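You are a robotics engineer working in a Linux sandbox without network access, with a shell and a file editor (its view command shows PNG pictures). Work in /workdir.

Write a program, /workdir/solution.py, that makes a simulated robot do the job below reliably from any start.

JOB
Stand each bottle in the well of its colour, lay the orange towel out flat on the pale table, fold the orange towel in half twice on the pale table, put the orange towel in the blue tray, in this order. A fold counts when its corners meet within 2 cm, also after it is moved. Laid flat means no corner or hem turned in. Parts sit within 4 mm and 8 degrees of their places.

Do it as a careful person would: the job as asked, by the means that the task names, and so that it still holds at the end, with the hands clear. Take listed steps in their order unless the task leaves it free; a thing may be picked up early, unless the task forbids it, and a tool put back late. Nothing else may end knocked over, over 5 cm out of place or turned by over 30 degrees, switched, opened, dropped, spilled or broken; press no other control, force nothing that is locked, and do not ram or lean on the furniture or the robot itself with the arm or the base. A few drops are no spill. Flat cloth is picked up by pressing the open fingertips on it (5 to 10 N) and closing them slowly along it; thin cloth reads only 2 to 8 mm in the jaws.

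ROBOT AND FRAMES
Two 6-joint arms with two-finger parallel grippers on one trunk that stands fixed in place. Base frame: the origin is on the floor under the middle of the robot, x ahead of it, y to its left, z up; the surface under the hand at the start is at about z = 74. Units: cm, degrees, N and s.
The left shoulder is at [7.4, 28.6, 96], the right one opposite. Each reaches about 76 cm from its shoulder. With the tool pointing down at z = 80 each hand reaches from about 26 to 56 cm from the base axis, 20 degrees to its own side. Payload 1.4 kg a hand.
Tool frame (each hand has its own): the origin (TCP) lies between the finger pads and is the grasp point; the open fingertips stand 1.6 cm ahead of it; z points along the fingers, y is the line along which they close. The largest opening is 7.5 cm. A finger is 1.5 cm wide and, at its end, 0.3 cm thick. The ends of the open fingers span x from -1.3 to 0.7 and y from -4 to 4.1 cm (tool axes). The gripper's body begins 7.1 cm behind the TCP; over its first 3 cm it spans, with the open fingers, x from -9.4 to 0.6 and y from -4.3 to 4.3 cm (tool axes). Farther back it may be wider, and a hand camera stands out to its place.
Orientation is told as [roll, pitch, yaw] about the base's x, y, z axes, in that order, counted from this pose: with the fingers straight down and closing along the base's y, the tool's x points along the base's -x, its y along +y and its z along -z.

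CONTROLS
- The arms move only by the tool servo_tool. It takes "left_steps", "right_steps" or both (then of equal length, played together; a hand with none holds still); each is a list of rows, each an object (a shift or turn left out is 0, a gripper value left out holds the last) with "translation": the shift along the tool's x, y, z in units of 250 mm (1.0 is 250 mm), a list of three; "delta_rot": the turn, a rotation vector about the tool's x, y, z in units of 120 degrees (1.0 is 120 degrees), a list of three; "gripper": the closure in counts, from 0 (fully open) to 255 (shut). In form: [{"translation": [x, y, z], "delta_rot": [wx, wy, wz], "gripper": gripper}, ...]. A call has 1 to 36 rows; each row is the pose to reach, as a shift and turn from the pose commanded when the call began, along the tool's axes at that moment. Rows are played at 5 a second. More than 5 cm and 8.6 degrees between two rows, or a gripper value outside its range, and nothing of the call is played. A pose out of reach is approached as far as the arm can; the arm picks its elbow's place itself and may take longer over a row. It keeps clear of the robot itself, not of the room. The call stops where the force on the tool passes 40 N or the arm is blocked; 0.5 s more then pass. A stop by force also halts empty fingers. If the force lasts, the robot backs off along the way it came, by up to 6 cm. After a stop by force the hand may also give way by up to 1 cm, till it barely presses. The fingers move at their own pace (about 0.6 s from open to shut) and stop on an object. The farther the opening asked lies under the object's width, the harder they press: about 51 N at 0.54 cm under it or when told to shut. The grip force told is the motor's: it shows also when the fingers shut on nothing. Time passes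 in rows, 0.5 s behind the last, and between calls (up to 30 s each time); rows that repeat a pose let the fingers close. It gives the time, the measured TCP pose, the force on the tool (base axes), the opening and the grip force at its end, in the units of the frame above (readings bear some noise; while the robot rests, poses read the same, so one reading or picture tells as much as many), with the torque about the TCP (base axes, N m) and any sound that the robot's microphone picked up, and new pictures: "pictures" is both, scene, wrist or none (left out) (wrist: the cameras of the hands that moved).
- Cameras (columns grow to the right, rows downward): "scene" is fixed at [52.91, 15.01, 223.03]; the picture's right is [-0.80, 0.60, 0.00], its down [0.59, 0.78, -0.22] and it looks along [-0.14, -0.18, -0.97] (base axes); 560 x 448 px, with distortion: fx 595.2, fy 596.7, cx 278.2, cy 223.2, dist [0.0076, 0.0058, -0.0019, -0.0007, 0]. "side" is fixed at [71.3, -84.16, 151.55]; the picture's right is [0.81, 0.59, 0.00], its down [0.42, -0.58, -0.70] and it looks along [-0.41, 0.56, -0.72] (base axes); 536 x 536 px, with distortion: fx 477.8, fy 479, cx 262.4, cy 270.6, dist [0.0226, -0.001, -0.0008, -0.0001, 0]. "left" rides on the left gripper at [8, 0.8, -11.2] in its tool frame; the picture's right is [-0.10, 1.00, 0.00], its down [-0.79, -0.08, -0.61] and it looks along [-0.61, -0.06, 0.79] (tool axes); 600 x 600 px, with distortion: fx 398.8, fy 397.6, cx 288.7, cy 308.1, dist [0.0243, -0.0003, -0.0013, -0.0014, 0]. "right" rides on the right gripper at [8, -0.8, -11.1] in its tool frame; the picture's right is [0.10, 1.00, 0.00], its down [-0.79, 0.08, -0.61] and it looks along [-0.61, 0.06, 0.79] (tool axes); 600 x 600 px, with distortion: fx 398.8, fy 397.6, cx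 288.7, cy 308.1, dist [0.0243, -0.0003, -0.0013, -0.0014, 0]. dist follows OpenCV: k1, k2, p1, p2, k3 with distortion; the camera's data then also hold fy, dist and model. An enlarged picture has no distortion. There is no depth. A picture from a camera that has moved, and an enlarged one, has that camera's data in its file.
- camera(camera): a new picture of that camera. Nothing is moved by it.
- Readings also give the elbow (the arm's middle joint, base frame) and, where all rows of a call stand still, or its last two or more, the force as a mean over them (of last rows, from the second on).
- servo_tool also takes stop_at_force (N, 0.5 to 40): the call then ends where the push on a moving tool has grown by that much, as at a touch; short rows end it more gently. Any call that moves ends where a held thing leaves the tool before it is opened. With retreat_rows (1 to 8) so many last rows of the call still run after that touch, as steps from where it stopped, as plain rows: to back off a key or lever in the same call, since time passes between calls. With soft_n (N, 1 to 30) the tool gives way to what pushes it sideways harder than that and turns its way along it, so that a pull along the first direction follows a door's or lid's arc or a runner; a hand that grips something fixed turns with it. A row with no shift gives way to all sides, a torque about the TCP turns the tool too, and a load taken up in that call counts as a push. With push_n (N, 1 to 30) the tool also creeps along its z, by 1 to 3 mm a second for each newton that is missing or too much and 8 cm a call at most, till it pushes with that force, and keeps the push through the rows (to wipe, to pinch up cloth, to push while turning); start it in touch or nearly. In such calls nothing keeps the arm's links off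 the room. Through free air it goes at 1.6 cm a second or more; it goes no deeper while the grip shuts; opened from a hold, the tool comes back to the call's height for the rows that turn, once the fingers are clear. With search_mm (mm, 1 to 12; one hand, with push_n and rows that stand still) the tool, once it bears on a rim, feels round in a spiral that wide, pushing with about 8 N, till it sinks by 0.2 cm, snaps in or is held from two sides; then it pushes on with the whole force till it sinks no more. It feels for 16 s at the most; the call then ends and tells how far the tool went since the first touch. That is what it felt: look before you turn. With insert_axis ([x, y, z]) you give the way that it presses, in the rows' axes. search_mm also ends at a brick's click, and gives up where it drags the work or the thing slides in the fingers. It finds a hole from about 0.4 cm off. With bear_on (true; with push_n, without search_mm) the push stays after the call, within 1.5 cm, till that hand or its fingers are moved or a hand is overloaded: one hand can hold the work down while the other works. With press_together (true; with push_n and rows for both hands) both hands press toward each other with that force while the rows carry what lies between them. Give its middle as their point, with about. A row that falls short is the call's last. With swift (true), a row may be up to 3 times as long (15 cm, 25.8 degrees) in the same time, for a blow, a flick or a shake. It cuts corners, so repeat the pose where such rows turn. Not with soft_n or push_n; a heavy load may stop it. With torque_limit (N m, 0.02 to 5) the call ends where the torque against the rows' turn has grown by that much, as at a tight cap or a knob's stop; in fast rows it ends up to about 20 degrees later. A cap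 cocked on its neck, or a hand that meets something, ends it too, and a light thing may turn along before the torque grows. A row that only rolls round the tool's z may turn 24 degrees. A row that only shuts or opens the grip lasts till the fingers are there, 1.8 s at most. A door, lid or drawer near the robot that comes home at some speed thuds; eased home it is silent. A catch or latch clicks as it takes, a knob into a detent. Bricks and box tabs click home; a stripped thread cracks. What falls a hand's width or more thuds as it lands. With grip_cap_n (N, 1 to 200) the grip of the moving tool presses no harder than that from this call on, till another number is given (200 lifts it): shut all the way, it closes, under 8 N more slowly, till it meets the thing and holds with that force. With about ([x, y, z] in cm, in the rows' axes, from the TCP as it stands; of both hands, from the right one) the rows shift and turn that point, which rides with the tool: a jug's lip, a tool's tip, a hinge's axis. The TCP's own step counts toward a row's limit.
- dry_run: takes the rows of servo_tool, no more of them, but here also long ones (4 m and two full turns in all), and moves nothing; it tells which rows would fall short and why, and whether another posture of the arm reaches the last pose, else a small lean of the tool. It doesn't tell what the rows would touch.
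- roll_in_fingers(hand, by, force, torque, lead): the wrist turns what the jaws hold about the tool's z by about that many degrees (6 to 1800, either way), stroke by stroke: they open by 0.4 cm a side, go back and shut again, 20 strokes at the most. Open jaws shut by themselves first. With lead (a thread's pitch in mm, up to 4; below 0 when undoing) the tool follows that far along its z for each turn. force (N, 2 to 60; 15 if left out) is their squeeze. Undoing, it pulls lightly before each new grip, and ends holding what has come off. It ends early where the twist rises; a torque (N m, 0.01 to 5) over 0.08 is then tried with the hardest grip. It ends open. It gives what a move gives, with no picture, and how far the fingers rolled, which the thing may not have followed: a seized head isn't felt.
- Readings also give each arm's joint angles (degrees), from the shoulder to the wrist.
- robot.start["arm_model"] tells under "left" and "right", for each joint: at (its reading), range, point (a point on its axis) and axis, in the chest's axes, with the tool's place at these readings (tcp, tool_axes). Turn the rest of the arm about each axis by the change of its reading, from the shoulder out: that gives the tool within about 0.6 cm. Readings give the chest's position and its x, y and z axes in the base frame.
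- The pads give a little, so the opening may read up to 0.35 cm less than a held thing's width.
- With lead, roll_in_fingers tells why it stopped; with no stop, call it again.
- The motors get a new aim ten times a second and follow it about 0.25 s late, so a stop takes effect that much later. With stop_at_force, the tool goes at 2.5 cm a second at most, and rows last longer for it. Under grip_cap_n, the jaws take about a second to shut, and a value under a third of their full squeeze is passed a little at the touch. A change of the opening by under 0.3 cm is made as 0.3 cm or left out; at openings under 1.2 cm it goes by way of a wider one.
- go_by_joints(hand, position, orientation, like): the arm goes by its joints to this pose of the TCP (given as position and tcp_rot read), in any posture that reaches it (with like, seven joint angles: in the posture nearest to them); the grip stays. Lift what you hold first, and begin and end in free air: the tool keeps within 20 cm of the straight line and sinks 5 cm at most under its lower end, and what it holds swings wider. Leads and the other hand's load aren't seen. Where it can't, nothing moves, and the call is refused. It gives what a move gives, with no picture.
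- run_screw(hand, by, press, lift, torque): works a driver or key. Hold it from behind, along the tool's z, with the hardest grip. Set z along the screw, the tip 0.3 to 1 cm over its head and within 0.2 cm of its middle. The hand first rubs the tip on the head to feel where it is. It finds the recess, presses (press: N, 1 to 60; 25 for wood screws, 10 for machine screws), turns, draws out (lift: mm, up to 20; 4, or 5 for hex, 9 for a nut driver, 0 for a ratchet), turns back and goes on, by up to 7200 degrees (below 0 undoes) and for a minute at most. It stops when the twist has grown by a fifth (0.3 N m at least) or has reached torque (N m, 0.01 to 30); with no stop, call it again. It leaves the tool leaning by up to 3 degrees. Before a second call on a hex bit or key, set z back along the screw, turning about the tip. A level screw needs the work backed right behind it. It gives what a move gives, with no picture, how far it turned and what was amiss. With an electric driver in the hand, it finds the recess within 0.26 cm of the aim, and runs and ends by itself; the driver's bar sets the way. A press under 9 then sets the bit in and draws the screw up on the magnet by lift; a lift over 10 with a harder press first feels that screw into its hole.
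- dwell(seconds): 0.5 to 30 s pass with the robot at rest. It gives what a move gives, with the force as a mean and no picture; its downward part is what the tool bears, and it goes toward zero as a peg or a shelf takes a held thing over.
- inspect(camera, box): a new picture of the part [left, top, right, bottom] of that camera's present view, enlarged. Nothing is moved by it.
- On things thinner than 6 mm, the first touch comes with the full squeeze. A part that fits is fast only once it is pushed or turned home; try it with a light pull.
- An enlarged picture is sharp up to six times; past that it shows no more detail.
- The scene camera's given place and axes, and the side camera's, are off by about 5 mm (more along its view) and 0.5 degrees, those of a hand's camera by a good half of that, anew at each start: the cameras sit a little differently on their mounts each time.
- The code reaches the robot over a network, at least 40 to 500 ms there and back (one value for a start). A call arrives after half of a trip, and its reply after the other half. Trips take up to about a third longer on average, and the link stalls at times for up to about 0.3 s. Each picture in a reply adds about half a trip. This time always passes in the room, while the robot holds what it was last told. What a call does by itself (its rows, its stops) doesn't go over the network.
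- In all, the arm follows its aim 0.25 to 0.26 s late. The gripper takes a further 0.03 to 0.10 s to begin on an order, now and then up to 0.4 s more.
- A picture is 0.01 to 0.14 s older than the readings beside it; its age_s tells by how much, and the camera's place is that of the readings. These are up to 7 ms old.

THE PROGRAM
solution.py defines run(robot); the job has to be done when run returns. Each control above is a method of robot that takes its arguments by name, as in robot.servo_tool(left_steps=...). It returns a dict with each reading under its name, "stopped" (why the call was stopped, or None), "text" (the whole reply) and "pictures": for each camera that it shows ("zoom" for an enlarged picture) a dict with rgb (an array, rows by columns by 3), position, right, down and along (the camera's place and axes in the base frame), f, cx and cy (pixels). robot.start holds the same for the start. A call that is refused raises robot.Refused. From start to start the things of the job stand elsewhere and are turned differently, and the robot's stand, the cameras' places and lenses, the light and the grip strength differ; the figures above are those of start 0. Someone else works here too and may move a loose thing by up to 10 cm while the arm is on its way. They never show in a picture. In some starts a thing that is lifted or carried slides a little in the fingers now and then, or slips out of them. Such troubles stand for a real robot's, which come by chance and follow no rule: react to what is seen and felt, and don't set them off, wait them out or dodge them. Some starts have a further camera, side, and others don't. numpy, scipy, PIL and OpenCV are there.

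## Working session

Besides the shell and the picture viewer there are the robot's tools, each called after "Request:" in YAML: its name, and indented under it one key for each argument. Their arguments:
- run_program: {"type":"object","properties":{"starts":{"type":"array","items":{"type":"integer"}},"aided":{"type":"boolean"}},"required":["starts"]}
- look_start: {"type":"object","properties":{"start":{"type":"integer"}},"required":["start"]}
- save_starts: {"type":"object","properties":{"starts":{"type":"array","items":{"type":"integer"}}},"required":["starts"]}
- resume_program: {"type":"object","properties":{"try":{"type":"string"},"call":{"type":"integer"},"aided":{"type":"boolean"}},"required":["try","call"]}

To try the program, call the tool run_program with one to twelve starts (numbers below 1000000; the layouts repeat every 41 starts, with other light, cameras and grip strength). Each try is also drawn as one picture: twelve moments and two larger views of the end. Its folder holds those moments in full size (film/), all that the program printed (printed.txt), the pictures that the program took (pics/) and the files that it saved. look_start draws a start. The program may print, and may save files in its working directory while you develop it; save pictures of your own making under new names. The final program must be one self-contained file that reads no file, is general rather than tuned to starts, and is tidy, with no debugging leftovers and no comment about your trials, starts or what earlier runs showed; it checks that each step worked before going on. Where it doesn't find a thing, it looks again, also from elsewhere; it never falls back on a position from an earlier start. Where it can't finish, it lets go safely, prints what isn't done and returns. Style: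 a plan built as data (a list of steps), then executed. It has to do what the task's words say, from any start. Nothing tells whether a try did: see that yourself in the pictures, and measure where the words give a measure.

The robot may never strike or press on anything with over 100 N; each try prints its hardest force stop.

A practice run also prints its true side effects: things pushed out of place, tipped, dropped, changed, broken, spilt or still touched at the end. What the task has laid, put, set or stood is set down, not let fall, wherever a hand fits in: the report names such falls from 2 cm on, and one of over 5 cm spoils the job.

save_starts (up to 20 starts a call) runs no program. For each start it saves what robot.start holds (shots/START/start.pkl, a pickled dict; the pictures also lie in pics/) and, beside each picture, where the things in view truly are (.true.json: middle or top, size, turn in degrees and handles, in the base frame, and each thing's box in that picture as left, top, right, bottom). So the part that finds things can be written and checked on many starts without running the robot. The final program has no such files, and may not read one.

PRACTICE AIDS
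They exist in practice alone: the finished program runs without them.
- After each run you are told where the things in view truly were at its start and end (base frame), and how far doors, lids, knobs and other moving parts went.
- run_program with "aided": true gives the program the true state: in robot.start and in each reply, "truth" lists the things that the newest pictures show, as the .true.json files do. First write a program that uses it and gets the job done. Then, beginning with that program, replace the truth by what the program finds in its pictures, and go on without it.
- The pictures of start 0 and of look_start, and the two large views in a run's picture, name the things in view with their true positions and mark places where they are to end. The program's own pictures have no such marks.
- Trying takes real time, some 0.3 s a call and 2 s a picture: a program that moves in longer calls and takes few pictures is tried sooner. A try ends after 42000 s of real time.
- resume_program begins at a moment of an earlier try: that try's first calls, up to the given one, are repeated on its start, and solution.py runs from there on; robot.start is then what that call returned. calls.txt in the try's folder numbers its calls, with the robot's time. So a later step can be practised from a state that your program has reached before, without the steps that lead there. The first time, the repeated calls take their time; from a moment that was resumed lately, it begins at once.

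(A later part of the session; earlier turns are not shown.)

View /workdir/viz/a.jpg

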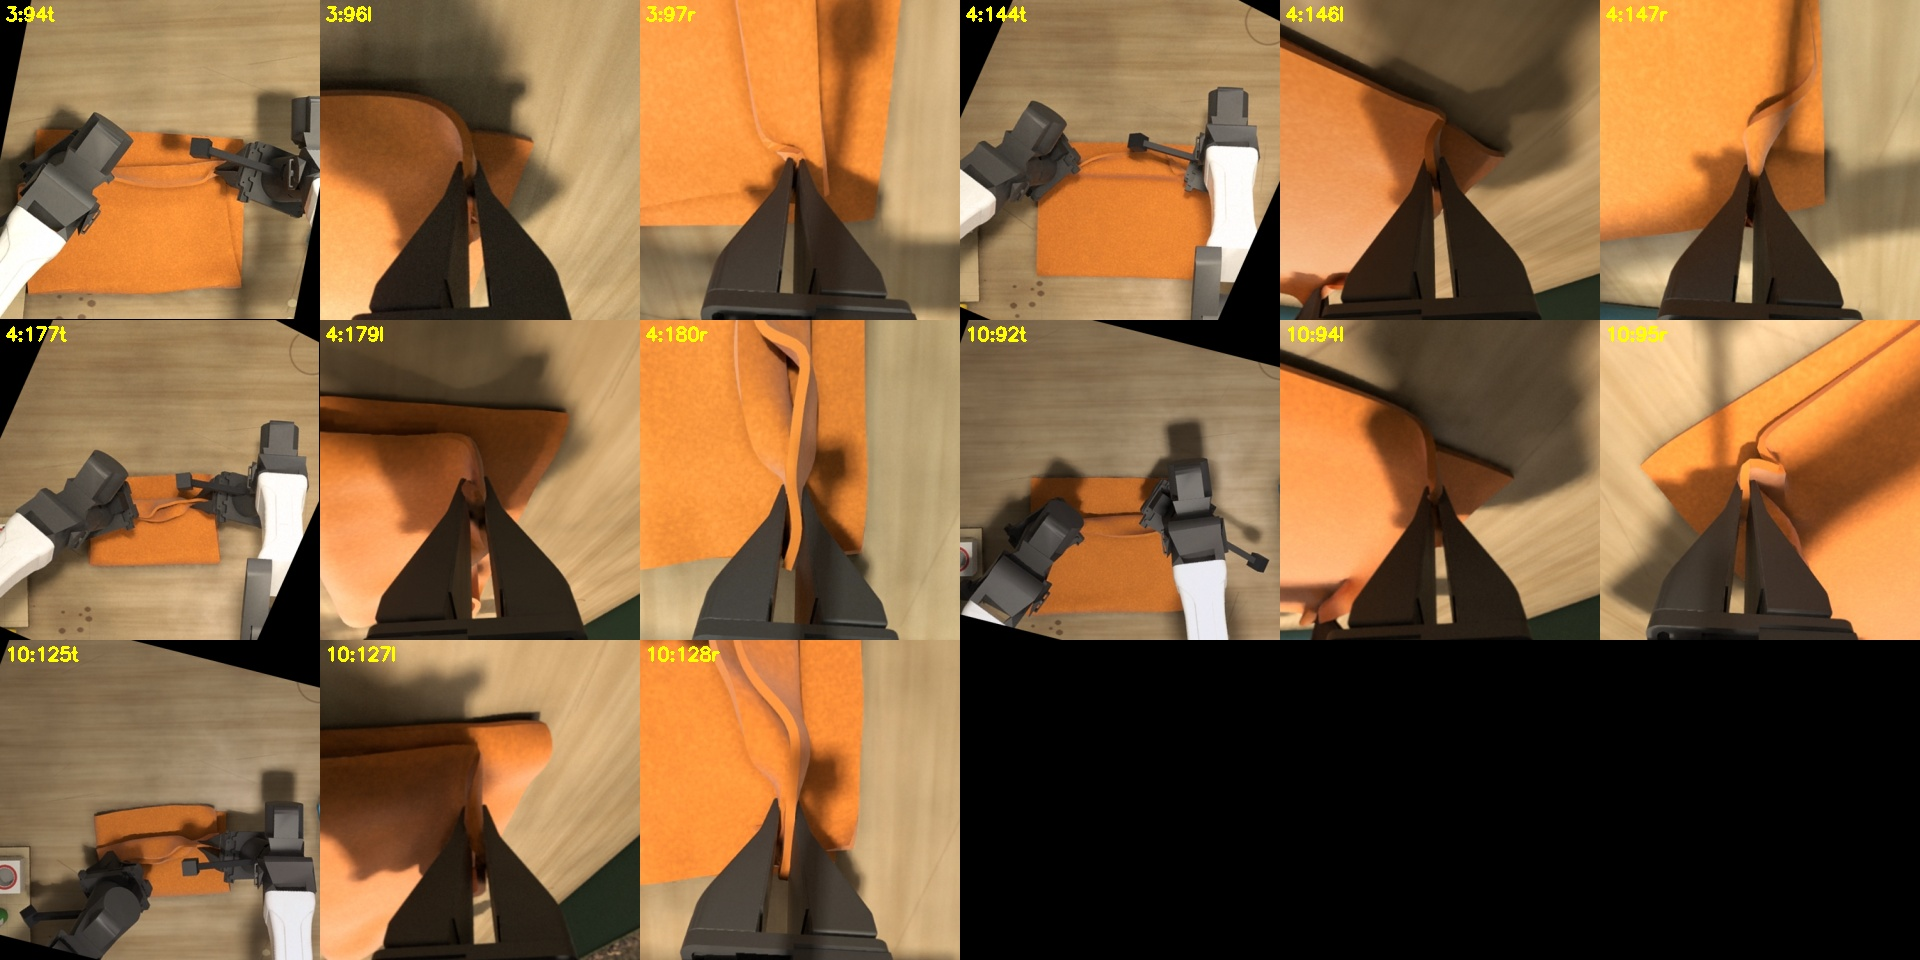

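```bash
cd /workdir && cat > dev/f1.py <<'E'
# f1.py runs [again]: landing of the corners relative to the fingertips
import sys,os,re,glob;sys.path.insert(0,'/workdir/dev');os.chdir('/tmp')
from v import *
from sol import *
np.set_printoptions(precision=1,floatmode='fixed',sign=' ')
again=len(sys.argv)>2
nums=lambda s:np.array(re.findall(r'-?\d+\.?\d*',s),float)
for pre in sys.argv[1].split(','):
  for d in sorted(glob.glob('/workdir/runs/'+pre+'*')):
    r=os.path.basename(d);log=open(d+'/log.txt').read()
    m=re.search(r'\[(\d+) \d+s\] STEP fold the towel in half '+('again 1' if again else '1'),log)
    if not m: continue
    V={v.n:v for v in views(r)};seg=log[m.end():];k=re.search(r'\[(\d+) \d+s\] TOWEL',seg);seg=seg[:k.start()]
    if 'TROUBLE' in seg: continue
    S=V[int(m[1])];sh=fit_sheet(find_towel(S,lambda p:p[:,0]<0,LAYER*(1+again)));T=np.array(S.truth['orange towel']['own_corners'])
    if again: continue
    idx=[norm((T-c)[:,:2]).argmin() for c in sh.corners]
    A=(T[idx,0]+1j*T[idx,1]);B=sh.corners[:,0]+1j*sh.corners[:,1];s=np.vdot(A-A.mean(),B-B.mean())/np.vdot(A-A.mean(),A-A.mean())
    def cal(P):
        z=(P[:,0]+1j*P[:,1]-A.mean())*s+B.mean();return np.c_[z.real,z.imag,P[:,2]][idx]
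    E=cal(np.array(V[int(k[1])].truth['orange towel']['own_corners']))
    near=edge_between(*sh.corners[:2]);far=edge_between(E[3],E[2])
    H=[cal(nums(x).reshape(4,3)) for x in re.findall(r'TRUE \[(.*?)\]',seg)]
    fe=nums(re.search(r'far edge (.*?)\{',seg)[1]);fm=frame(placed(near,fe[:3]),bearing(near.R[:,0])+fe[3])
    print(r,'scale %.3f'%abs(s),'far err',local(far,fm.p)[:2],'%.1f'%(bearing(fm.R[:,0])-bearing(far.R[:,0])),'crease',re.findall(r'crease.*',seg))
    for j,h in enumerate('lr'):
        mv=[(nums(a),float(w),'push' in o) for a,w,o in re.findall(r'mv '+h+r' tip \[(.*?)\].* w (\S+)(.*)',seg)]
        p=[i for i,x in enumerate(mv) if x[2]];last=max(i for i,x in enumerate(mv) if x[1]<1.5)
        side=1-2*j;mir=np.array([1,-side])
        pre_=((mv[p[0]-1][0]+2.9*near.R@heading(-side*36)-sh.corners[j])@near.R)[:2]*mir
        pin=((mv[p[-1]][0]-sh.corners[j])@near.R)[:2]*mir
        mir=np.array([1,side])
        print('   ',h,'touch',pre_,'pinned',pin,'w',mv[last][1],'held',((H[-1][j]-mv[last][0])@far.R)*np.r_[mir,1],'land',((E[j]-mv[last][0])@far.R)[:2]*mir,'z%.1f'%(E[j,2]-E[3-j,2]),'off',((E[j]-E[3-j])@far.R)[:2])
E
python3 dev/f1.py 050,055
```

```text
050_start12 scale 0.994 far err [ 0.3  0.2] -0.1 crease ['crease 79 [0.47 0.73]']
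    l touch [ 3.4  2.8] pinned [ 2.7  2.6] w 0.27 held [ 0.0 -0.3 -0.4] land [ 3.2  1.9] z1.7 off [-1.4  0.9]
    r touch [ 3.6  2.7] pinned [ 2.6  2.7] w 0.38 held [ 0.2 -0.9  1.1] land [ 4.2  0.8] z0.5 off [ 0.5  2.3]
050_start16 scale 0.996 far err [ 0.5  0.2] 1.2 crease ['crease 98 [0.37 0.74]']
    l touch [ 3.5  3.0] pinned [ 3.0  2.6] w 0.39 held [-0.0 -0.3  0.2] land [ 3.9  1.3] z2.4 off [-1.0 -0.4]
    r touch [ 3.7  2.6] pinned [ 3.3  2.3] w 0.25 held [ 0.3 -1.0  1.1] land [ 3.9  1.6] z0.6 off [ 0.1  1.6]
050_start19 scale 1.002 far err [ 0.2  0.2] 0.3 crease ['crease 99 [0.73 0.4 ]']
    l touch [ 3.3  2.9] pinned [ 2.8  2.5] w 0.25 held [-0.0 -0.1  0.6] land [ 3.7  1.4] z0.5 off [-0.4  0.1]
    r touch [ 3.5  2.6] pinned [ 3.1  2.0] w 0.56 held [-0.3 -0.4  0.9] land [ 4.8  2.6] z0.8 off [-0.1  0.2]
050_start23 scale 1.000 far err [-1.0  0.0] 1.4 crease ['crease 87 [2.42 2.44]']
    l touch [ 3.6  3.1] pinned [ 2.8  3.1] w 0.22 held [-0.4 -0.0  0.2] land [ 2.4  1.6] z1.4 off [ 0.1 -0.2]
    r touch [ 3.3  2.8] pinned [ 2.2  3.4] w 0.22 held [-0.6  0.4  0.9] land [ 1.1  2.5] z0.8 off [-0.0  1.4]
050_start25 scale 0.994 far err [ 0.1  0.1] 0.1 crease ['crease 100 [0.69 0.71]']
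    l touch [ 3.5  2.8] pinned [ 3.1  2.4] w 0.25 held [ 0.4 -0.5  0.6] land [ 3.6  1.9] z0.6 off [-0.8  0.7]
    r touch [ 3.7  2.8] pinned [ 3.3  2.4] w 0.37 held [ 0.6 -1.1  1.1] land [ 4.6  2.1] z0.5 off [-0.0  1.1]
050_start27 scale 0.997 far err [ 0.1  0.1] 0.1 crease ['crease 101 [1.04 0.86]']
    l touch [ 3.5  2.9] pinned [ 2.7  2.3] w 0.35 held [-0.3  0.2  0.3] land [ 2.4  1.5] z0.0 off [-1.3  0.7]
    r touch [ 3.4  2.9] pinned [ 2.9  2.4] w 0.59 held [ 0.1 -0.7  0.8] land [ 3.2  2.2] z0.6 off [-0.8  0.6]
050_start7 scale 0.997 far err [-0.2  0.8] -0.5 crease ['crease 56 [ 0.86 -1.51]']
    l touch [ 3.4  3.2] pinned [ 2.9  2.7] w 0.41 held [-0.3 -0.0  0.7] land [ 4.5  1.4] z1.3 off [ 0.2  0.2]
    r touch [ 3.2  3.3] pinned [ 3.0  2.9] w 0.25 held [-0.6  0.1 -0.3] land [ 5.8  3.1] z1.8 off [-0.2  1.8]
055_start1 scale 0.992 far err [ 0.2  0.0] 0.2 crease ['crease 100 [-0.09 -0.96]']
    l touch [ 3.4  2.8] pinned [ 3.1  2.5] w 0.36 held [ 0.4 -0.5  0.1] land [ 4.0  0.2] z2.0 off [-1.1 -1.1]
    r touch [ 3.3  2.9] pinned [ 3.2  2.4] w 0.29 held [ 1.0 -1.7  0.8] land [ 5.0  1.9] z1.1 off [-0.3  1.7]
055_start10 scale 0.993 far err [ 0.1 -0.1] -0.1 crease ['crease 91 [-0.25 -0.44]']
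    l touch [ 3.3  2.9] pinned [ 3.1  2.6] w 0.38 held [ 0.0 -0.1  0.2] land [ 2.9  2.1] z2.1 off [-2.2  0.7]
    r touch [ 3.4  2.9] pinned [ 3.3  2.4] w 0.38 held [ 0.4 -0.9  1.2] land [ 4.4  0.9] z0.7 off [-0.2  2.5]
055_start3 scale 0.993 far err [ 0.4 -0.2] -0.3 crease ['crease 101 [ 0.2  -1.57]']
    l touch [ 3.1  3.1] pinned [ 2.8  2.9] w 0.48 held [-0.3  0.5  0.1] land [ 2.8  3.9] z1.7 off [-1.0  2.3]
    r touch [ 3.2  3.1] pinned [ 2.0  3.8] w 0.31 held [-0.1  0.5  0.7] land [ 6.3  0.7] z0.4 off [ 1.8  3.0]
055_start4 scale 0.999 far err [ 0.3  0.1] -0.3 crease ['crease 92 [-0.27 -0.12]']
    l touch [ 3.5  2.9] pinned [ 3.0  2.8] w 0.48 held [ 0.1  0.0 -0.3] land [ 3.9  2.1] z2.2 off [-0.8  0.9]
    r touch [ 3.5  2.8] pinned [ 2.6  3.3] w 0.42 held [-0.1 -0.6  1.0] land [ 3.7  2.5] z0.7 off [-0.0  1.4]
055_start5 scale 0.993 far err [ 0.4 -0.1] -0.1 crease ['crease 65 [-0.19 -0.63]']
    l touch [ 3.4  2.9] pinned [ 3.0  2.4] w 0.48 held [-0.1 -0.1 -0.2] land [ 3.1  1.9] z2.2 off [-1.4  0.4]
    r touch [ 3.4  2.8] pinned [ 2.8  3.3] w 0.36 held [-0.4 -0.0  0.3] land [ 5.7  1.9] z1.3 off [ 1.3  1.8]
```

```bash
cd /workdir
cat > dev/f2.py <<'E'
# f2.py runs: landing of the corners relative to the fingertips in draw_out
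import sys,os,re,glob;sys.path.insert(0,'/workdir/dev');os.chdir('/tmp')
from v import *
from sol import *
np.set_printoptions(precision=1,floatmode='fixed',sign=' ')
nums=lambda s:np.array(re.findall(r'-?\d+\.?\d*',s),float)
for pre in sys.argv[1].split(','):
  for d in sorted(glob.glob('/workdir/runs/'+pre+'*')):
    r=os.path.basename(d);log=open(d+'/log.txt').read();V=None
    for m in re.finditer(r'\[(\d+) \d+s\] STEP lay the',log):
      seg=log[m.end():];k=re.search(r'\[(\d+) \d+s\] TOWEL',seg);seg=seg[:k.start()]
      if 'TROUBLE' in seg or 'far edge' not in seg: continue
      V=V or {v.n:v for v in views(r)}
      S=V[int(k[1])];sh=fit_sheet(find_towel(S,lambda p:p[:,0]<0,LAYER));T=np.array(S.truth['orange towel']['own_corners'])
      idx=[norm((T-c)[:,:2]).argmin() for c in sh.corners];o=(sh.corners-T[idx]).mean(0)*[1,1,0]
      E=T[idx]+o;H=[nums(x).reshape(4,3)[idx]+o for x in re.findall(r'TRUE \[(.*?)\]',seg)];near=edge_between(*E[:2]);out=[r[9:]]
      for j,h in enumerate('lr'):
        mv=[(nums(a),float(w),'push' in o) for a,w,o in re.findall(r'mv '+h+r' tip \[(.*?)\].* w (\S+)(.*)',seg)]
        last=max(i for i,x in enumerate(mv) if x[1]<1.5);mir=np.array([-1,1-2*j])
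        out+=['|',h,'w',mv[last][1],'land',((E[j]-mv[last][0])@near.R)[:2]*mir,'z%.1f'%(E[j,2]-74.3),'len %.1f'%norm((E[j]-E[3-j])[:2])]
      print(*out,'| width %.1f'%norm((E[0]-E[1])[:2]))
E
python3 dev/f2.py 040,050,055
```

```text
14 | l w 0.31 land [ 3.0  1.5] z0.0 len 44.9 | r w 0.47 land [ 2.4  2.3] z0.0 len 45.0 | width 28.9
25 | l w 0.37 land [ 2.6  2.2] z0.0 len 45.2 | r w 0.22 land [ 1.9  0.9] z1.1 len 45.2 | width 28.8
12 | l w 0.34 land [ 3.9  2.0] z0.0 len 44.6 | r w 0.38 land [ 3.0  1.8] z0.7 len 44.8 | width 29.1
16 | l w 0.51 land [ 2.8  1.7] z0.0 len 45.2 | r w 0.25 land [ 3.1  1.9] z0.0 len 45.5 | width 29.2
19 | l w 0.36 land [ 2.7  2.3] z0.0 len 44.5 | r w 0.23 land [ 2.0  1.0] z0.6 len 45.5 | width 28.9
19 | l w 0.23 land [ 1.8  1.2] z0.2 len 44.7 | r w 0.38 land [ 2.5  2.0] z0.7 len 45.0 | width 28.7
2 | l w 0.38 land [ 3.5  1.9] z0.0 len 45.0 | r w 0.22 land [ 2.4  1.5] z0.0 len 45.5 | width 28.3
23 | l w 0.24 land [ 2.7  1.5] z0.4 len 45.0 | r w 0.22 land [ 2.2  1.6] z1.1 len 44.4 | width 28.7
25 | l w 0.53 land [ 2.9  2.1] z0.0 len 45.2 | r w 0.28 land [ 3.0  1.3] z0.0 len 45.1 | width 29.2
25 | l w 0.22 land [ 3.6  1.0] z0.2 len 45.3 | r w 0.37 land [ 3.0  1.7] z0.8 len 45.4 | width 29.0
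27 | l w 0.47 land [ 3.2  1.9] z0.0 len 45.5 | r w 0.27 land [ 4.4  1.3] z0.0 len 42.6 | width 28.5
27 | l w 0.23 land [ 2.4  1.9] z0.6 len 45.1 | r w 0.51 land [ 3.0  1.8] z0.7 len 44.4 | width 29.3
7 | l w 0.37 land [ 3.2  1.9] z0.4 len 44.5 | r w 0.25 land [ 2.8  2.1] z0.0 len 45.3 | width 28.9
1 | l w 0.36 land [ 3.0  2.1] z0.0 len 45.1 | r w 0.25 land [ 3.1  2.4] z0.1 len 45.0 | width 29.2
10 | l w 0.38 land [ 2.9  2.0] z0.0 len 45.5 | r w 0.23 land [ 3.6  1.8] z0.1 len 45.7 | width 28.8
3 | l w 0.36 land [ 2.5  2.9] z0.0 len 45.3 | r w 0.26 land [ 3.5  1.2] z0.5 len 45.4 | width 29.1
4 | l w 0.24 land [ 2.1  1.7] z0.5 len 42.9 | r w 0.32 land [ 2.8  1.9] z0.1 len 45.6 | width 29.3
4 | l w 0.42 land [ 2.9  2.1] z0.0 len 45.1 | r w 0.37 land [ 3.2  2.2] z0.7 len 44.3 | width 28.9
5 | l w 0.52 land [ 3.2  2.3] z0.0 len 45.1 | r w 0.24 land [ 2.3  1.4] z0.0 len 44.8 | width 28.8
6 | l w 0.44 land [ 3.6  1.6] z0.0 len 44.6 | r w 0.24 land [ 2.9  1.8] z0.4 len 42.8 | width 28.6
```

```bash
cd /workdir
cat > dev/f3.py <<'E'
# f3.py runs: layer offsets through the put
import sys,os,re,glob;sys.path.insert(0,'/workdir/dev');os.chdir('/tmp')
from sol import *
nums=lambda s:np.array(re.findall(r'-?\d+\.?\d*',s),float)
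for pre in sys.argv[1].split(','):
  for d in sorted(glob.glob('/workdir/runs/'+pre+'*')):
    log=open(d+'/log.txt').read();m=re.search(r'TOWEL.*\n.*TRUE.*\n.*STEP put the towel',log)
    if not m: continue
    seg=log[m.start():];k=list(re.finditer(r'TOWEL.*\n.*\n',seg))
    if len(k)<2: continue
    seg=seg[:k[1].end()];H=[nums(x).reshape(4,3) for x in re.findall(r'TRUE \[(.*?)\]',seg)]
    k=H[0][:,2].argmin();o=[k,3-k,(3-k)^1,k^1];print(os.path.basename(d),re.findall(r'mv r.* w (0\.\d+)',seg)[:1])
    for c,ang in zip(H,(0,0,90,90,90)):
        c=c[o];b=heading(ang);a=heading(ang-90);f=lambda i,j:'%d%d(%4.1f %4.1f)'%(i+1,j+1,(c[j]-c[i])@a,(c[j]-c[i])@b)
        print('   ',f(0,1),f(3,2),f(0,3),f(1,2))
E
python3 dev/f3.py 050,055
```

```text
050_start12 []
    12(-0.7  1.3) 43( 1.5  0.2) 14(-0.9 -0.4) 23( 1.3 -1.5)
    12(-0.7  1.3) 43( 1.5  0.2) 14(-0.9 -0.4) 23( 1.3 -1.5)
050_start16 ['0.67']
    12(-0.5  0.2) 43( 1.0  1.5) 14(-0.3 -2.2) 23( 1.2 -0.9)
    12(-0.5  0.2) 43( 1.0  1.5) 14(-0.3 -2.1) 23( 1.2 -0.8)
    12(-0.1  0.4) 43( 0.4  1.9) 14( 0.4 -1.7) 23( 0.9 -0.2)
    12(-0.2  0.4) 43( 0.4  2.0) 14( 0.3 -1.7) 23( 0.9 -0.1)
    12(-0.1  0.4) 43( 0.4  2.1) 14( 0.4 -1.8) 23( 0.9 -0.1)
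050_start19 ['0.67']
    12(-0.4  0.0) 43( 1.4  2.2) 14(-2.0 -1.7) 23(-0.2  0.5)
    12(-0.4  0.0) 43( 1.3  2.1) 14(-1.9 -1.6) 23(-0.2  0.5)
    12( 0.0 -0.2) 43( 1.8  2.0) 14(-1.9 -1.6) 23(-0.1  0.6)
    12(-0.1  0.2) 43( 1.6  2.0) 14(-1.7 -1.1) 23( 0.0  0.7)
    12( 0.0  0.2) 43( 1.6  2.0) 14(-1.6 -1.1) 23( 0.0  0.7)
050_start25 ['0.68']
    12(-0.6  0.4) 43( 1.0  1.5) 14(-1.3 -0.5) 23( 0.3  0.6)
    12(-0.5  0.5) 43( 0.9  1.4) 14(-1.1 -0.4) 23( 0.3  0.5)
    12(-0.3  0.7) 43( 2.1  1.0) 14(-1.9 -0.0) 23( 0.5  0.3)
    12(-0.2  0.5) 43( 1.9  1.8) 14(-1.8 -1.0) 23( 0.3  0.3)
    12(-0.3  0.5) 43( 1.8  1.8) 14(-1.8 -1.0) 23( 0.3  0.3)
050_start27 []
    12(-1.2  0.9) 43( 0.5  1.1) 14(-2.2 -0.3) 23(-0.5 -0.1)
    12(-1.2  0.9) 43( 0.5  1.1) 14(-2.2 -0.3) 23(-0.5 -0.1)
055_start10 ['0.75']
    12(-1.7  1.2) 43( 0.6  0.8) 14(-1.0  0.4) 23( 1.3  0.0)
    12(-1.7  1.2) 43( 0.6  0.7) 14(-0.9  0.5) 23( 1.4  0.0)
    12(-1.4  1.7) 43( 0.7  1.3) 14(-0.5  0.2) 23( 1.6 -0.2)
    12(-1.4  2.0) 43( 0.7  1.6) 14(-0.5  0.3) 23( 1.6 -0.1)
    12(-1.4  2.0) 43( 0.6  1.6) 14(-0.4  0.3) 23( 1.6 -0.1)
055_start4 ['0.71']
    12( 0.0  0.9) 43( 0.1  1.6) 14(-0.6  0.6) 23(-0.5  1.3)
    12( 0.0  0.9) 43( 0.1  1.6) 14(-0.6  0.5) 23(-0.5  1.2)
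    12(-0.1  0.8) 43(-0.3  1.7) 14(-0.9  0.9) 23(-1.1  1.8)
    12( 0.3  1.4) 43( 0.1  1.5) 14(-0.7  1.6) 23(-0.9  1.7)
    12( 0.2  1.4) 43( 0.1  1.6) 14(-0.7  1.6) 23(-0.8  1.8)
055_start5 ['0.72']
    12(-1.0  1.0) 43( 2.3  1.0) 14(-2.1  0.9) 23( 1.2  0.9)
    12(-0.9  1.0) 43( 2.3  0.9) 14(-2.1  1.0) 23( 1.1  0.9)
    12(-0.5  1.6) 43( 2.2  0.5) 14(-1.3  1.3) 23( 1.4  0.2)
    12(-0.5  1.8) 43( 1.9  0.8) 14(-1.1  1.5) 23( 1.3  0.5)
    12(-0.5  1.8) 43( 1.8  0.8) 14(-1.0  1.5) 23( 1.3  0.5)
```

```bash
cd /workdir
cp -r src src_bak055; cat src/p2_reach.py; sed -n '/^class Room/,$p' src/p4_see.py; grep -h 'make room' runs/055_start{5,6,8}/log.txt | grep -v STEP
```

```text
# ---------------------------------------------------------------- reaching past things

Box = namedtuple("Box", "pose half rounding")


def ball(centre, radius):
    return Box(Pose(centre, np.eye(3)), np.zeros(3), radius)


def box_distance(box, points):
    over = np.abs(local(box.pose, points)) - box.half
    return norm(np.maximum(over, 0)) + np.minimum(over.max(-1), 0) - box.rounding


# The plate that bears the arms, and the mast between them.
OWN_BODY = [Box(Pose(np.array([0.0, 0.0, 82.5]), np.eye(3)), np.array([16.7, 60.0, 3.7]), 0.0),
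            Box(Pose(np.array([-6.0, 0.0, 125.0]), np.eye(3)), np.array([4.0, 3.0, 40.0]), 2.0)]
ARM_RADIUS = 4.6
# Distance from the fingertip, and the finger's breadth and thickness there.
FINGER_SHAPE = [(0.15, 1.5, 0.3), (1, 1.9, 0.45), (2, 2.4, 0.7), (3, 3.5, 1), (4, 4.8, 1.4),
                (5.5, 7, 2.2)]
# Balls (x, y, z, radius) for the gripper's body, its motor, the wrist and the camera.
HAND_BULK = ([(x, y, -7.4, 1.5) for x in (-0.8, -4.4, -8) for y in (-3.1, 0, 3.1)]
             + [(-4.4, 0, -11.5, 3.3), (*WRIST, 3.5), (4, 0, -11.5, 1.5), (8.9, 0, -12.3, 2.3)])
# A few large balls for the room that the hands leave each other.
HAND_ROOM = [(0, 0, -1, 3.5), (-4.8, 0, -7.5, 8.3), (*WRIST, 4), (8.9, 0, -12.3, 4.2)]


def hand_balls(opening=None):
    """Balls that stand for a hand; without an opening, for shut fingers and only coarsely."""
    if opening is None:
        return [(0, 0, 0.6, 1), (-1, 0, -3, 2.2)] + HAND_BULK
    return [(0.7 - thick / 2 - share * (broad - thick), side * (opening + thick) / 2,
             FINGERTIP[2] - back, thick / 2) for back, broad, thick in FINGER_SHAPE
            for share in (0, 0.5, 1) for side in (-1, 1)] + HAND_BULK


def arm_balls(hand, poses, balls):
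    """Centres and radii of a hand's balls in these poses, and of seven more for the forearm."""
    balls = np.array(balls, float)
    elbow, end, motor, _ = skeleton(hand, inverse(hand, poses))
    centres = poses.p[..., None, :] + balls[:, :3] @ np.swapaxes(poses.R, -1, -2)
    return (np.concatenate([centres, motor[..., None, :], np.linspace(end, elbow, 6, axis=-2)], -2),
            np.r_[balls[:, 3], [3.8] * 7])


def clearance(hand, poses, obstacles, opening=None, other=None):
    """For each pose, the least gap to the table, the obstacles, the robot and the other hand."""
    centres, radii = arm_balls(hand, poses, hand_balls(opening))
    gaps = [box_distance(box, centres) - radii for box in OWN_BODY + obstacles]
    gaps.append((centres[..., 2] - TABLE_Z - radii)[..., -7 - len(HAND_BULK):])
    near = centres[..., :-7, :] - shoulder(hand)
    for link in (centres[..., -1:, :] - shoulder(hand), -10 * UP):
        share = np.clip((near * link).sum(-1) / (link * link).sum(-1), 0, 1)
        gaps.append(norm(near - share[..., None] * link) - ARM_RADIUS - radii[:-7])
    if other is not None:
        centres, radii = arm_balls(hand, poses, HAND_ROOM)
        others, sizes = arm_balls(opposite(hand), other, HAND_ROOM)
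        gaps.append((norm(centres[..., None, :] - others) - sizes).min(-1) - radii)
    return np.min([gap.min(-1) for gap in gaps], axis=0)


def opposite(hand):
    return "right" if hand == "left" else "left"


def tightness(gap):
    return np.where(gap > 0.15, 5 * np.clip(1 - gap / 2.5, 0, 1) ** 2, np.inf)


def awkwardness(rig, hand, poses, obstacles, opening=None, other=None):
    """A cost for each pose that rises near obstacles and the joints' ends, to infinity."""
    slack = rig.arms[hand].slack(poses)
    cost = np.where(slack > 1.5, 4 * np.clip(1 - slack / 14, 0, 1) ** 2, np.inf)
    fit = np.isfinite(cost)
    if fit.any():
        cost[fit] += tightness(clearance(hand, chosen(poses, fit), obstacles, opening, other))
    return cost


def swing(hand, a, b, count=3):
    """Waypoints from pose a to pose b, with all joints turning evenly."""
    return [forward(hand, q)
            for q in np.linspace(inverse(hand, a), inverse(hand, b), count + 1)[1:]]


def route(rig, hand, goal, obstacles):
    """Four waypoints that take a raised hand to a raised goal, clear of the obstacles."""
    arm = rig.arms[hand]
    straight = arm.between(arm.aim, goal, [0.25, 0.5, 0.75, 1])
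    ends = inverse(hand, stacked([arm.aim, goal]))
    ways = [swing(hand, arm.aim, goal, 4), [chosen(straight, k) for k in range(4)]]
    for facing in (ends[:, 0].mean(), -20 * HANDS[hand]):
        ahead = forward(hand, [facing, 12, 96, 62, 0, ends[:, 5].mean()])
        ways.append(swing(hand, arm.aim, ahead, 2) + swing(hand, ahead, goal, 2))

    def risk(way):
        poses = stacked([pose for a, b in zip([arm.aim] + way, way) for pose in swing(hand, a, b)])
        room = np.minimum(clearance(hand, poses, obstacles, arm.opening),
                          3 + poses.p[:, 2] - min(arm.aim.p[2], goal.p[2]))
        return round(np.sum(np.maximum(1.5 - room, 0) ** 3))

    return min(ways, key=risk)


def approach(rig, goals, obstacles, **options):
    """Take raised hands to raised goals: together, or else one after the other."""
    def ways(hands):
        return {hand: route(rig, hand, goals[hand], obstacles) for hand in hands}

    stopped = rig.move(ways(goals), **options)
    if stopped == OUT_OF_REACH and len(goals) > 1:
        for hand in (*goals, *goals):
            stopped = rig.move(ways([hand]), **options)
    if stopped or any(norm(rig.arms[hand].pose.p - goals[hand].p) > 2 for hand in goals):
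        raise Trouble(stopped or "the arms are in each other's way")


def descend(rig, hand, goal, tolerance):
    """Ease a hand straight down to its goal."""
    above = rig.arms[hand].pose.p[2] - goal.p[2]
    if above > 2:
        rig.go(hand, *(shifted(goal, z * UP) for z in (0.6 * above, 1.2, 0)))
    rig.settle(hand, goal, tolerance)


def raise_hands(rig, obstacles, hands=tuple(HANDS)):
    """Draw low hands up to the height at which they pass over everything."""
    ways = {}
    for hand in hands:
        arm = rig.arms[hand]
        rise = TRAVEL_Z - placed(arm.aim, FINGERTIP)[2]
        if rise > 1:
            shift = at_height(combinations((-6, -3, 0, 3, 6), (-6, -3, 0, 3, 6)).T, rise)
            turns = np.tile(arm.aim.R, (len(shift), 1, 1))
            cost = norm(shift[:, :2]) + sum(np.minimum(awkwardness(
                rig, hand, Pose(arm.aim.p + share * shift, turns), obstacles, arm.opening), 30)
                for share in (0.3, 0.6, 1))
            ways[hand] = [shifted(arm.aim, shift[cost.argmin()])]
    if ways and rig.move(ways):
        for hand, way in ways.items():
            rig.move({hand: way})


# Joint angles that hold an arm over the robot's own plate, or folded back behind it.
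RESTING = {
    "left": [(-60, -3, 103, 70, 0, 0), (-85, -3, 103, 70, 0, 0), (-10, -55, 135, -60, 0, 0)],
    "right": [(-50, -3, 103, 70, 0, 0), (-90, -3, 103, 70, 0, 0), (-115, -3, 103, 70, 0, 0)],
}


def make_way(rig, hand, obstacles):
    """Rest a raised hand on its own side, unless it is there already."""
    if HANDS[hand] * rig.arms[hand].pose.p[1] < 25:
        rest = max(RESTING[hand], key=lambda q: -abs(q[0] - 40 * HANDS[hand]))
        approach(rig, {hand: forward(hand, rest)}, obstacles)


def hidden_by(hand, pose, eye, points):
    """Which points an arm in this pose hides from the eye."""
    centres, radii = arm_balls(hand, pose, hand_balls())
    centres = np.vstack([centres, np.linspace(centres[-1], shoulder(hand), 6)]) - eye
    widths = np.arcsin(np.minimum((np.r_[radii, [ARM_RADIUS] * 6] + 1.5) / norm(centres), 1))
    return (unit(points - eye) @ unit(centres).T > np.cos(widths)).any(-1)


def behind_arms(rig, points):
    return np.any([hidden_by(hand, arm.pose, rig.scene.pose.p, points)
                   for hand, arm in rig.arms.items()], axis=0)


def clear_view(rig, points, obstacles, hands=tuple(HANDS)):
    """Rest those arms that hide any of these points from the scene camera; they must be raised."""
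    ways = {}
    for hand in hands:
        now = inverse(hand, rig.arms[hand].aim)
        best = min([now] + RESTING[hand], key=lambda q: 1e-4 * np.abs(now - q).max()
                   + hidden_by(hand, forward(hand, q), rig.scene.pose.p, points).mean())
        if best is not now:
            ways[hand] = route(rig, hand, forward(hand, best), obstacles)
    if ways:
        rig.travel(ways)


class Room:
    """Where the rigid things were last seen."""

    def __init__(self):
        self.wall = self.board = self.tray = self.holder = self.held = self.towel = None
        self.tray_shift, self.misses, self.shaken, self.packet_facing = 0.0, 0, False, 0.0
        self.bottles = {}
        self.cloth = np.zeros((0, 3))

    def off_towel(self, points):
        return np.min(norm(points[:, None] - self.cloth), axis=1, initial=99)

    def ground(self, point):
        on_board = np.all(abs(local(self.board, point))[..., :2] < BOARD_SIZE[:2] / 2 + 0.7, -1)
        return np.where(on_board, BOARD_Z, TABLE_Z)

    def over_well(self, colour, height, facing=0):
        pose, wells = self.holder
        return Pose(placed(pose, wells[colour] + height * UP), pose.R @ turn("z", facing))

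    def seated(self, colour):
        bottle = self.bottles.get(colour)
        return bool(bottle and norm(bottle.p - self.over_well(colour, -WELL_DEPTH).p) < 0.7)

    def obstacles(self, but=()):
        boxes = {colour: Box(Pose(placed(bottle, 4 * UP), bottle.R), 2.8 * UP, BOTTLE_RADIUS)
                 for colour, bottle in self.bottles.items()}
        if self.wall:
            boxes["wall"] = slab(shifted(self.wall, [0, 5, -10]), np.array([200, 10, 200]))
        if self.holder:
            boxes["holder"] = slab(shifted(self.holder.pose, -HOLDER_SIZE[2] * UP), HOLDER_SIZE)
        if self.board:
            boxes["board"] = slab(self.board, BOARD_SIZE)
        if self.tray:
            boxes["tray"] = slab(self.tray, TRAY_SIZE, 0.5)
        return [box for name, box in boxes.items() if name not in but]


[28 39s] make room 7.5 [0. 0. 0. 0. 0. 0. 0. 0.]
[28 33s] make room 4.5 [0.91 0.   0.   0.   0.  ]
[32 35s] make room 4.5 [0.91 0.   0.   0.   0.  ]
[28 32s] make room 10 [0. 0. 0. 0. 0. 0. 0. 0. 0. 0.]
[38 48s] make room 3 [0.29 0.   0.  ]
```

```bash
cd /workdir && sed -n '/^class Rig/,$p' src/p1_base.py; cat dev/w.sh; ls dev
```

```text
class Rig:
    """The robot's controls in terms of true poses and calibrated views."""

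    def __init__(self, robot):
        self.robot = robot
        self.arms = {hand: Arm(hand, robot.start) for hand in HANDS}
        self.scene = View.of(robot.start["pictures"]["scene"])
        self.balance = {camera: np.ones(3) for camera in ("scene", *HANDS)}

    def call(self, control, **arguments):
        try:
            reply = getattr(self.robot, control)(**arguments)
        except self.robot.Refused as refusal:
            raise Trouble(f"{control} was refused: {refusal}") from None
        for arm in self.arms.values():
            if arm.hand + "_position" in reply:
                arm.take(reply)
        return reply

    def look(self, points):
        """An enlarged scene picture that takes in these points."""
        px = self.scene.pixel(points)
        size = np.array(self.scene.rgb.shape[1::-1])
        span = size * np.clip((np.ptp(px, axis=0) / size).max(), 1 / 6, 1)
        corner = np.clip((px.min(0) + px.max(0) - span) / 2, 0, size - span)
        if span[0] > 0.9 * size[0]:
            picture = self.call("camera", camera="scene")["pictures"]["scene"]
        else:
            box = [int(v) for v in (*corner, *(corner + span))]
            picture = self.call("inspect", camera="scene", box=box)["pictures"]["zoom"]
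        view = View.of(picture)
        view.pose, view.balance = self.scene.pose, self.balance["scene"]
        dbg_view(self, view, "scene")  #dbg
        return view

    def look_around(self, centre, radius):
        return self.look(centre + circle(radius))

    def hand_view(self, hand):
        view = View.of(self.call("camera", camera=hand)["pictures"][hand])
        arm = self.arms[hand]
        view.pose, view.balance = arm.camera_pose(arm.read, arm.errors), self.balance[hand]
        dbg_view(self, view, hand)  #dbg
        return view

    def commands(self, ways, speed):
        """For each hand, the poses to tell it row by row so that it passes its waypoints."""
        rows = {hand: [] for hand in ways}
        now = {hand: self.arms[hand].told for hand in ways}

        def told(hand, goal, count):
            arm = self.arms[hand]
            return arm.between(now[hand], arm.command(goal), np.linspace(0, 1, count + 1))

        def excess(leg):
            angles = norm(turn_vector(leg.R[:-1].transpose(0, 2, 1) @ leg.R[1:]))
            return max(norm(np.diff(leg.p, axis=0)).max() / min(speed / 5, 4.8), angles.max() / 8.3)

        for goals in zip(*ways.values()):
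            count = 12
            for attempt in range(6):
                legs = [told(hand, goal, count) for hand, goal in zip(ways, goals)]
                worst = max(map(excess, legs))
                if attempt and worst <= 1:
                    break
                count = max(1, int(np.ceil(count * worst)))
            for hand, leg in zip(ways, legs):
                rows[hand] += [Pose(p, R) for p, R in zip(leg.p[1:], leg.R[1:])]
                now[hand] = rows[hand][-1]
        return rows

    def steps(self, hand, poses, openings=None):
        origin = self.arms[hand].told
        steps = [{"translation": (local(origin, pose.p) / 25).tolist(),
                  "delta_rot": (turn_vector(origin.R.T @ pose.R) / 120).tolist()} for pose in poses]
        for step, opening in zip(steps, [] if openings is None else openings):
            step["gripper"] = int(round(255 * np.clip(1 - opening / FULL_OPENING, 0, 1)))
        return steps

    def move(self, ways, speed=23.0, opening=None, rest=0, loaded=False, **options):
        """Lead hands through their waypoints together; gives the reason if that was cut short.

        opening is one width for all rows, or a list of widths for the first rows.
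        loaded tells that the hands press or pull, and so may rest away from their aim.
        """
        rows = self.commands(ways, speed)
        count = max(len(next(iter(rows.values()))), np.size(opening)) + rest
        rows = {hand: poses + poses[-1:] * (count - len(poses)) for hand, poses in rows.items()}
        if opening is not None:
            opening = np.pad(np.atleast_1d(opening), (0, count), "edge")
        for first in range(0, count, 36):
            part = slice(first, first + 36)
            widths = None if opening is None else opening[part]
            steps = {hand + "_steps": self.steps(hand, rows[hand][part], widths) for hand in rows}
            reply = self.call("servo_tool", **steps, **options)
            stopped = OUT_OF_REACH if OUT_OF_REACH in reply["text"] else reply["stopped"]
            for hand in rows:
                arm, goal = self.arms[hand], rows[hand][part][-1]
                if norm(arm.read.p - goal.p) > 1.5 and not (stopped or loaded or options):
                    self.call("dwell", seconds=0.8)
                dbg_move(self, hand, goal, reply, options)  #dbg
                missed = (norm(arm.read.p - goal.p) > 0.45
                          or norm(turn_vector(goal.R.T @ arm.read.R)) > 1.5)
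                unturned = norm(turn_vector(goal.R.T @ arm.told.R)) < 1
                if stopped or "push_n" in options or missed and not loaded:
                    arm.told = Pose(arm.read.p, goal.R if options and unturned else arm.read.R)
                else:
                    arm.told = goal
            if stopped:
                return stopped
        return None

    def travel(self, ways, **options):
        """A move that has to run to its end."""
        stopped = self.move(ways, **options)
        if stopped:
            raise Trouble(stopped)

    def go(self, hand, *poses, **options):
        self.travel({hand: poses}, **options)

    def settle(self, hand, goal, tolerance):
        """Make up for what friction and sag leave between a hand and its goal, short of a touch."""
        arm = self.arms[hand]
        for _ in range(4):
            miss, twist = goal.p - arm.pose.p, turn_vector(goal.R @ arm.pose.R.T)
            there = norm(miss * [1, 1, 0.5]) < tolerance and norm(twist) < 12 * tolerance
            if there or miss[2] < -0.25 and arm.force[2] > 5:
                break
            self.go(hand, Pose(arm.aim.p + 0.8 * miss, turn_by(0.6 * twist) @ arm.aim.R))

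    def set_jaws(self, hands, opening, **options):
        return self.move({hand: [self.arms[hand].aim] for hand in hands}, opening=opening,
                         **options)

    def allows(self, hand, poses):
        """Whether the robot's own check finds these poses in reach, one after the other."""
        arm = self.arms[hand]
        steps = self.steps(hand, [arm.command(pose) for pose in poses])
        try:
            text = self.call("dry_run", **{hand + "_steps": steps})["text"]
        except Trouble:
            return False
        dbg("dry run", poses[-1].p, text)  #dbg
        return "fall short" not in text


#!/bin/bash
export OMP_NUM_THREADS=1 OPENBLAS_NUM_THREADS=1; cd /workdir
(python3 dev/w1.py $(seq 0 14) > /tmp/a.txt 2>&1 & python3 dev/w1.py $(seq 15 29) > /tmp/b.txt 2>&1; wait); cat /tmp/a.txt /tmp/b.txt | awk '/!!/{n++; if(n<=2)print; next}{if(n||$0!~/\[\]/)print;n=0}' | cut -c1-200
a.py
b1.py
build.py
c1.py
c2.py
c3.py
cal.pkl
col.py
common.py
dry.py
dry2.py
dry3.py
dry4.py
dry5.py
ed.py
f1.py
f2.py
f3.py
fake.py
g.py
g2.py
g3.py
g4.py
h1.py
h2.py
h3.py
h4.py
h5.py
h6.py
k.sh
kin.py
l.sh
last.sh
lg.sh
m.py
mkres.py
mv.py
s.py
s1.py
sn.sh
sol.py
v.py
w.sh
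w1.py
x1.py
x2.py
x3.py
x4.py
x5.py
```

```bash
cd /workdir && cat dev/w1.py dev/fake.py dev/ed.py | cut -c1-260
```

```text
# offline: towel motions with ideal perception
import sys,time,os; sys.path.insert(0,'/workdir/dev');os.chdir('/tmp')
from b1 import *
from v import views
def sheet(pose,l,w):
    r=placed(pose,rectangle(l,w));P=np.vstack([np.linspace(a,b,int(norm(a-b)*4),endpoint=False) for a,b in zip(r,np.roll(r,-1,0))]);return Outline(P,np.ones(len(P),bool))
v=[v for v in views('006_start7') if v.n==26][0];heap=find_towel(v,lambda P:P[:,0]<0)
S={}
sol.VERBOSE=os.environ.get("V")
sol.survey_towel=lambda rig,room,h=0:(raise_hands(rig,room.obstacles()),clear_view(rig,WORK_AREA.points(),room.obstacles()))
sol.confirm_towel=lambda *a:0;sol.survey_tray=lambda *a:0
sol.find_far_edge=lambda o,near,w:Pose(placed(near,[44 if w==TOWEL_WIDTH else 30,0,0]),near.R)
sol.find_crease=lambda *a:np.zeros(2);sol.find_towel=lambda *a:room.towel
_carry=sol.carry
sol.carry=lambda *a,**k:None if 'stop_at_force' in k and S['two'] else _carry(*a,**k)
Rig.look=lambda s,p:None
sol.PICS=False
for s in map(int,sys.argv[1:]) if sys.argv[1:] else range(30):
    room=true_room(s);room.bottles={c:room.over_well(c,-WELL_DEPTH) for c in COLOURS};F=Fake(s);rig=Rig(F)
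    room.tray=frame(room.tray.p,(bearing(room.tray.R[:,0])+90)%180-90);out=[];t0=time.time()
    def do(n,f):
        try: sol.survey_towel(rig,room);f()
        except Trouble as e: out.append((n,str(e)))
    by=0 if spare_room(room)>3.6 else next((by for by in (3, 4.5, 6, 7.5, 9) if spare_room(room, by) > 4.3), 10)
    if by: do('push',lambda:push_tray(rig,room,by));room.tray=shifted(room.tray,-by*room.tray.R[:,1])
    gap,lane=plan_lane(room.obstacles())
    room.towel=heap._replace(points=heap.points-heap.points.mean(0)+at_height(common.truth(s)['orange towel']['centre'],74))
    def tips():
        y=take_tips(rig,room,lane)
        if len(y)<2: out.append('one tip')
        shake_out(rig,room,lane,y)
    S['two']=1;do('shake',tips)
    room.towel=sheet(Pose(placed(lane,[24,0,0]),lane.R),32,29.3)
    S['two']=0;do('shake1',lambda:flatten_towel(rig,room))
    room.shaken=True;do('draw',lambda:flatten_towel(rig,room))
    room.towel=sheet(Pose(placed(lane,[21.6,0,0]),lane.R),44.8,29.8);do('fold1',lambda:fold_towel(rig,room,FIRST_FOLD))
    room.towel=sheet(Pose(placed(lane,[20,-1,0]),lane.R),22.2,29.8);do('turn',lambda:turn_towel(rig,room))
    R=lane.R@turn('z',5)
    room.towel=sheet(Pose(placed(lane,[18.5,-0.5,0]),R),29.8,22.2);do('fold2',lambda:fold_towel(rig,room,SECOND_FOLD))
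    room.towel=sheet(Pose(placed(lane,[26,0,0]),R),14.8,22.2);F.hold=1;do('put',lambda:put_in_tray(rig,room))
    if by: do('back',lambda:push_tray(rig,room,-by))
    print(s,by,'gap %.1f'%gap,lane.p[:2],bearing(lane.R[:,0]).round(),out,'%.0fs sim %.0fs cpu'%(F.t,time.time()-t0),flush=True)
# offline stand-in for the robot: ideal servo, no physics
from sol import *
import sol,pickle
from common import load
class Fake:
    class Refused(Exception): pass
    def __init__(s,start): s.start=load(start);s.r={k:v for k,v in s.start.items() if k!='pictures'};s.t=0;s.hold=0.3
    def servo_tool(s,**k):
        for h in HANDS:
            st=k.get(h+'_steps')
            if not st: continue
            assert len(st)<=36
            p=np.array(s.r[h+'_position'],float);R=turn('xyz',s.r[h+'_tcp_rot'])@FINGERS_DOWN;lp,lR=p,R
            for row in st:
                q,Q=p+R@np.array(row['translation'])*25,R@turn_by(np.array(row['delta_rot'])*120)
                assert norm(q-lp)<5 and norm(turn_vector(lR.T@Q))<8.6,(norm(q-lp),norm(turn_vector(lR.T@Q)))
                j=inverse(h,Pose(q,Q));sl=np.minimum(j-JOINT_RANGE[:,0],JOINT_RANGE[:,1]-j).min();cl=clearance(h,Pose(q,Q),[],4.)
                if sl<-.5 or cl<-.2: print('  !!',h,q,j,'slack %.1f clear %.1f'%(sl,cl))
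                lp,lR=q,Q
                if 'gripper' in row: s.r[h+'_grip_width']=max(s.hold,7.5*(1-row['gripper']/255))
            s.r[h+'_position']=lp;s.r[h+'_tcp_rot']=Rotation.from_matrix(lR@FINGERS_DOWN).as_euler('xyz',degrees=True);n=len(st)
        s.t+=n/5+.5
        return dict(s.r,stopped=None,text='',time=s.t)
import re
def sub(f,a,b):
    p='/workdir/src/'+f+'.py';s=open(p).read();assert s.count(a)==1,(f,a,s.count(a));open(p,'w').write(s.replace(a,b))
def fn(f,name,new):
    p='/workdir/src/'+f+'.py';s=open(p).read();m=re.search(r'^def %s\(.*?\n\n\n'%name,s,re.S|re.M);assert m,name
    open(p,'w').write(s[:m.start()]+(new.strip('\n')+'\n\n\n' if new else '')+s[m.end():])
```

```bash
cd /workdir && cat > /tmp/q.py <<'E'
import sys,os; sys.path.insert(0,'/workdir/dev');os.chdir('/tmp')
from common import *
import numpy as np
P=np.array([load(s)['pictures']['scene']['position'] for s in range(30)]);C=np.array([truth(s)['orange towel']['centre'] for s in range(30)])
print(P.round().astype(int).T);print(C.round().astype(int).T[:2])
print(truth(0)['orange towel'])
E
python3 /tmp/q.py; grep -h 'span' runs/055*/log.txt | awk '{printf "%s ",$4}'
```

```text
[[ 53  54  58  48  27  51  71  70  48  77  74  45  65  42  66  73  74  46
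   -4  70  53  60  65  70  79  46  45  32  64  61]
 [ 15   1  18  -4 -24 -45  14 -26  29  -1 -23  10  -1 -18  11  -5  -3   4
  -16   2 -13 -11  30  -8 -26  16  -8  -8  13 -22]
 [223 228 191 198 201 222 193 189 220 222 190 197 190 195 216 225 189 200
  194 192 226 192 228 187 222 192 226 199 185 188]]
[[ 33  45  40  39  49  44  46  43  44  32  37  39  44  43  45  40  43  38
   40  39  40  36  43  47  47  33  36  42  46  41]
 [-22 -12 -20 -24 -18 -14  -9 -13 -10 -23 -18 -18 -19 -14 -14 -20  -6  -9
  -17  -9 -14 -16 -13 -18 -17 -15 -28  -8 -17  -4]]
{'name': 'orange towel', 'centre': [33.4, -22.4, 76.4], 'corners': [[20.2, -30.2, 74.5], [37.9, -30.3, 75.2], [42.8, -12.8, 75.6], [29.6, -10.7, 74.5]], 'top_z': 81.7, 'own_corners': [[42.5, -24.1, 74.3], [39.5, -13.2, 74.3], [32.8, -9.0, 74.3], [20.2, -30.2, 74.5]], 'lies_open': 0.28, 'box': [-29, 75, 166, 313]}
18.64 14.33 21.77 28.58 19.0 33.02 24.74 33.27 18.87 26.96 16.63 33.11 25.18 25.44 27.18 21.25 25.44 23.63 33.39 16.42 31.35 33.21 27.73 28.81 23.52 
```

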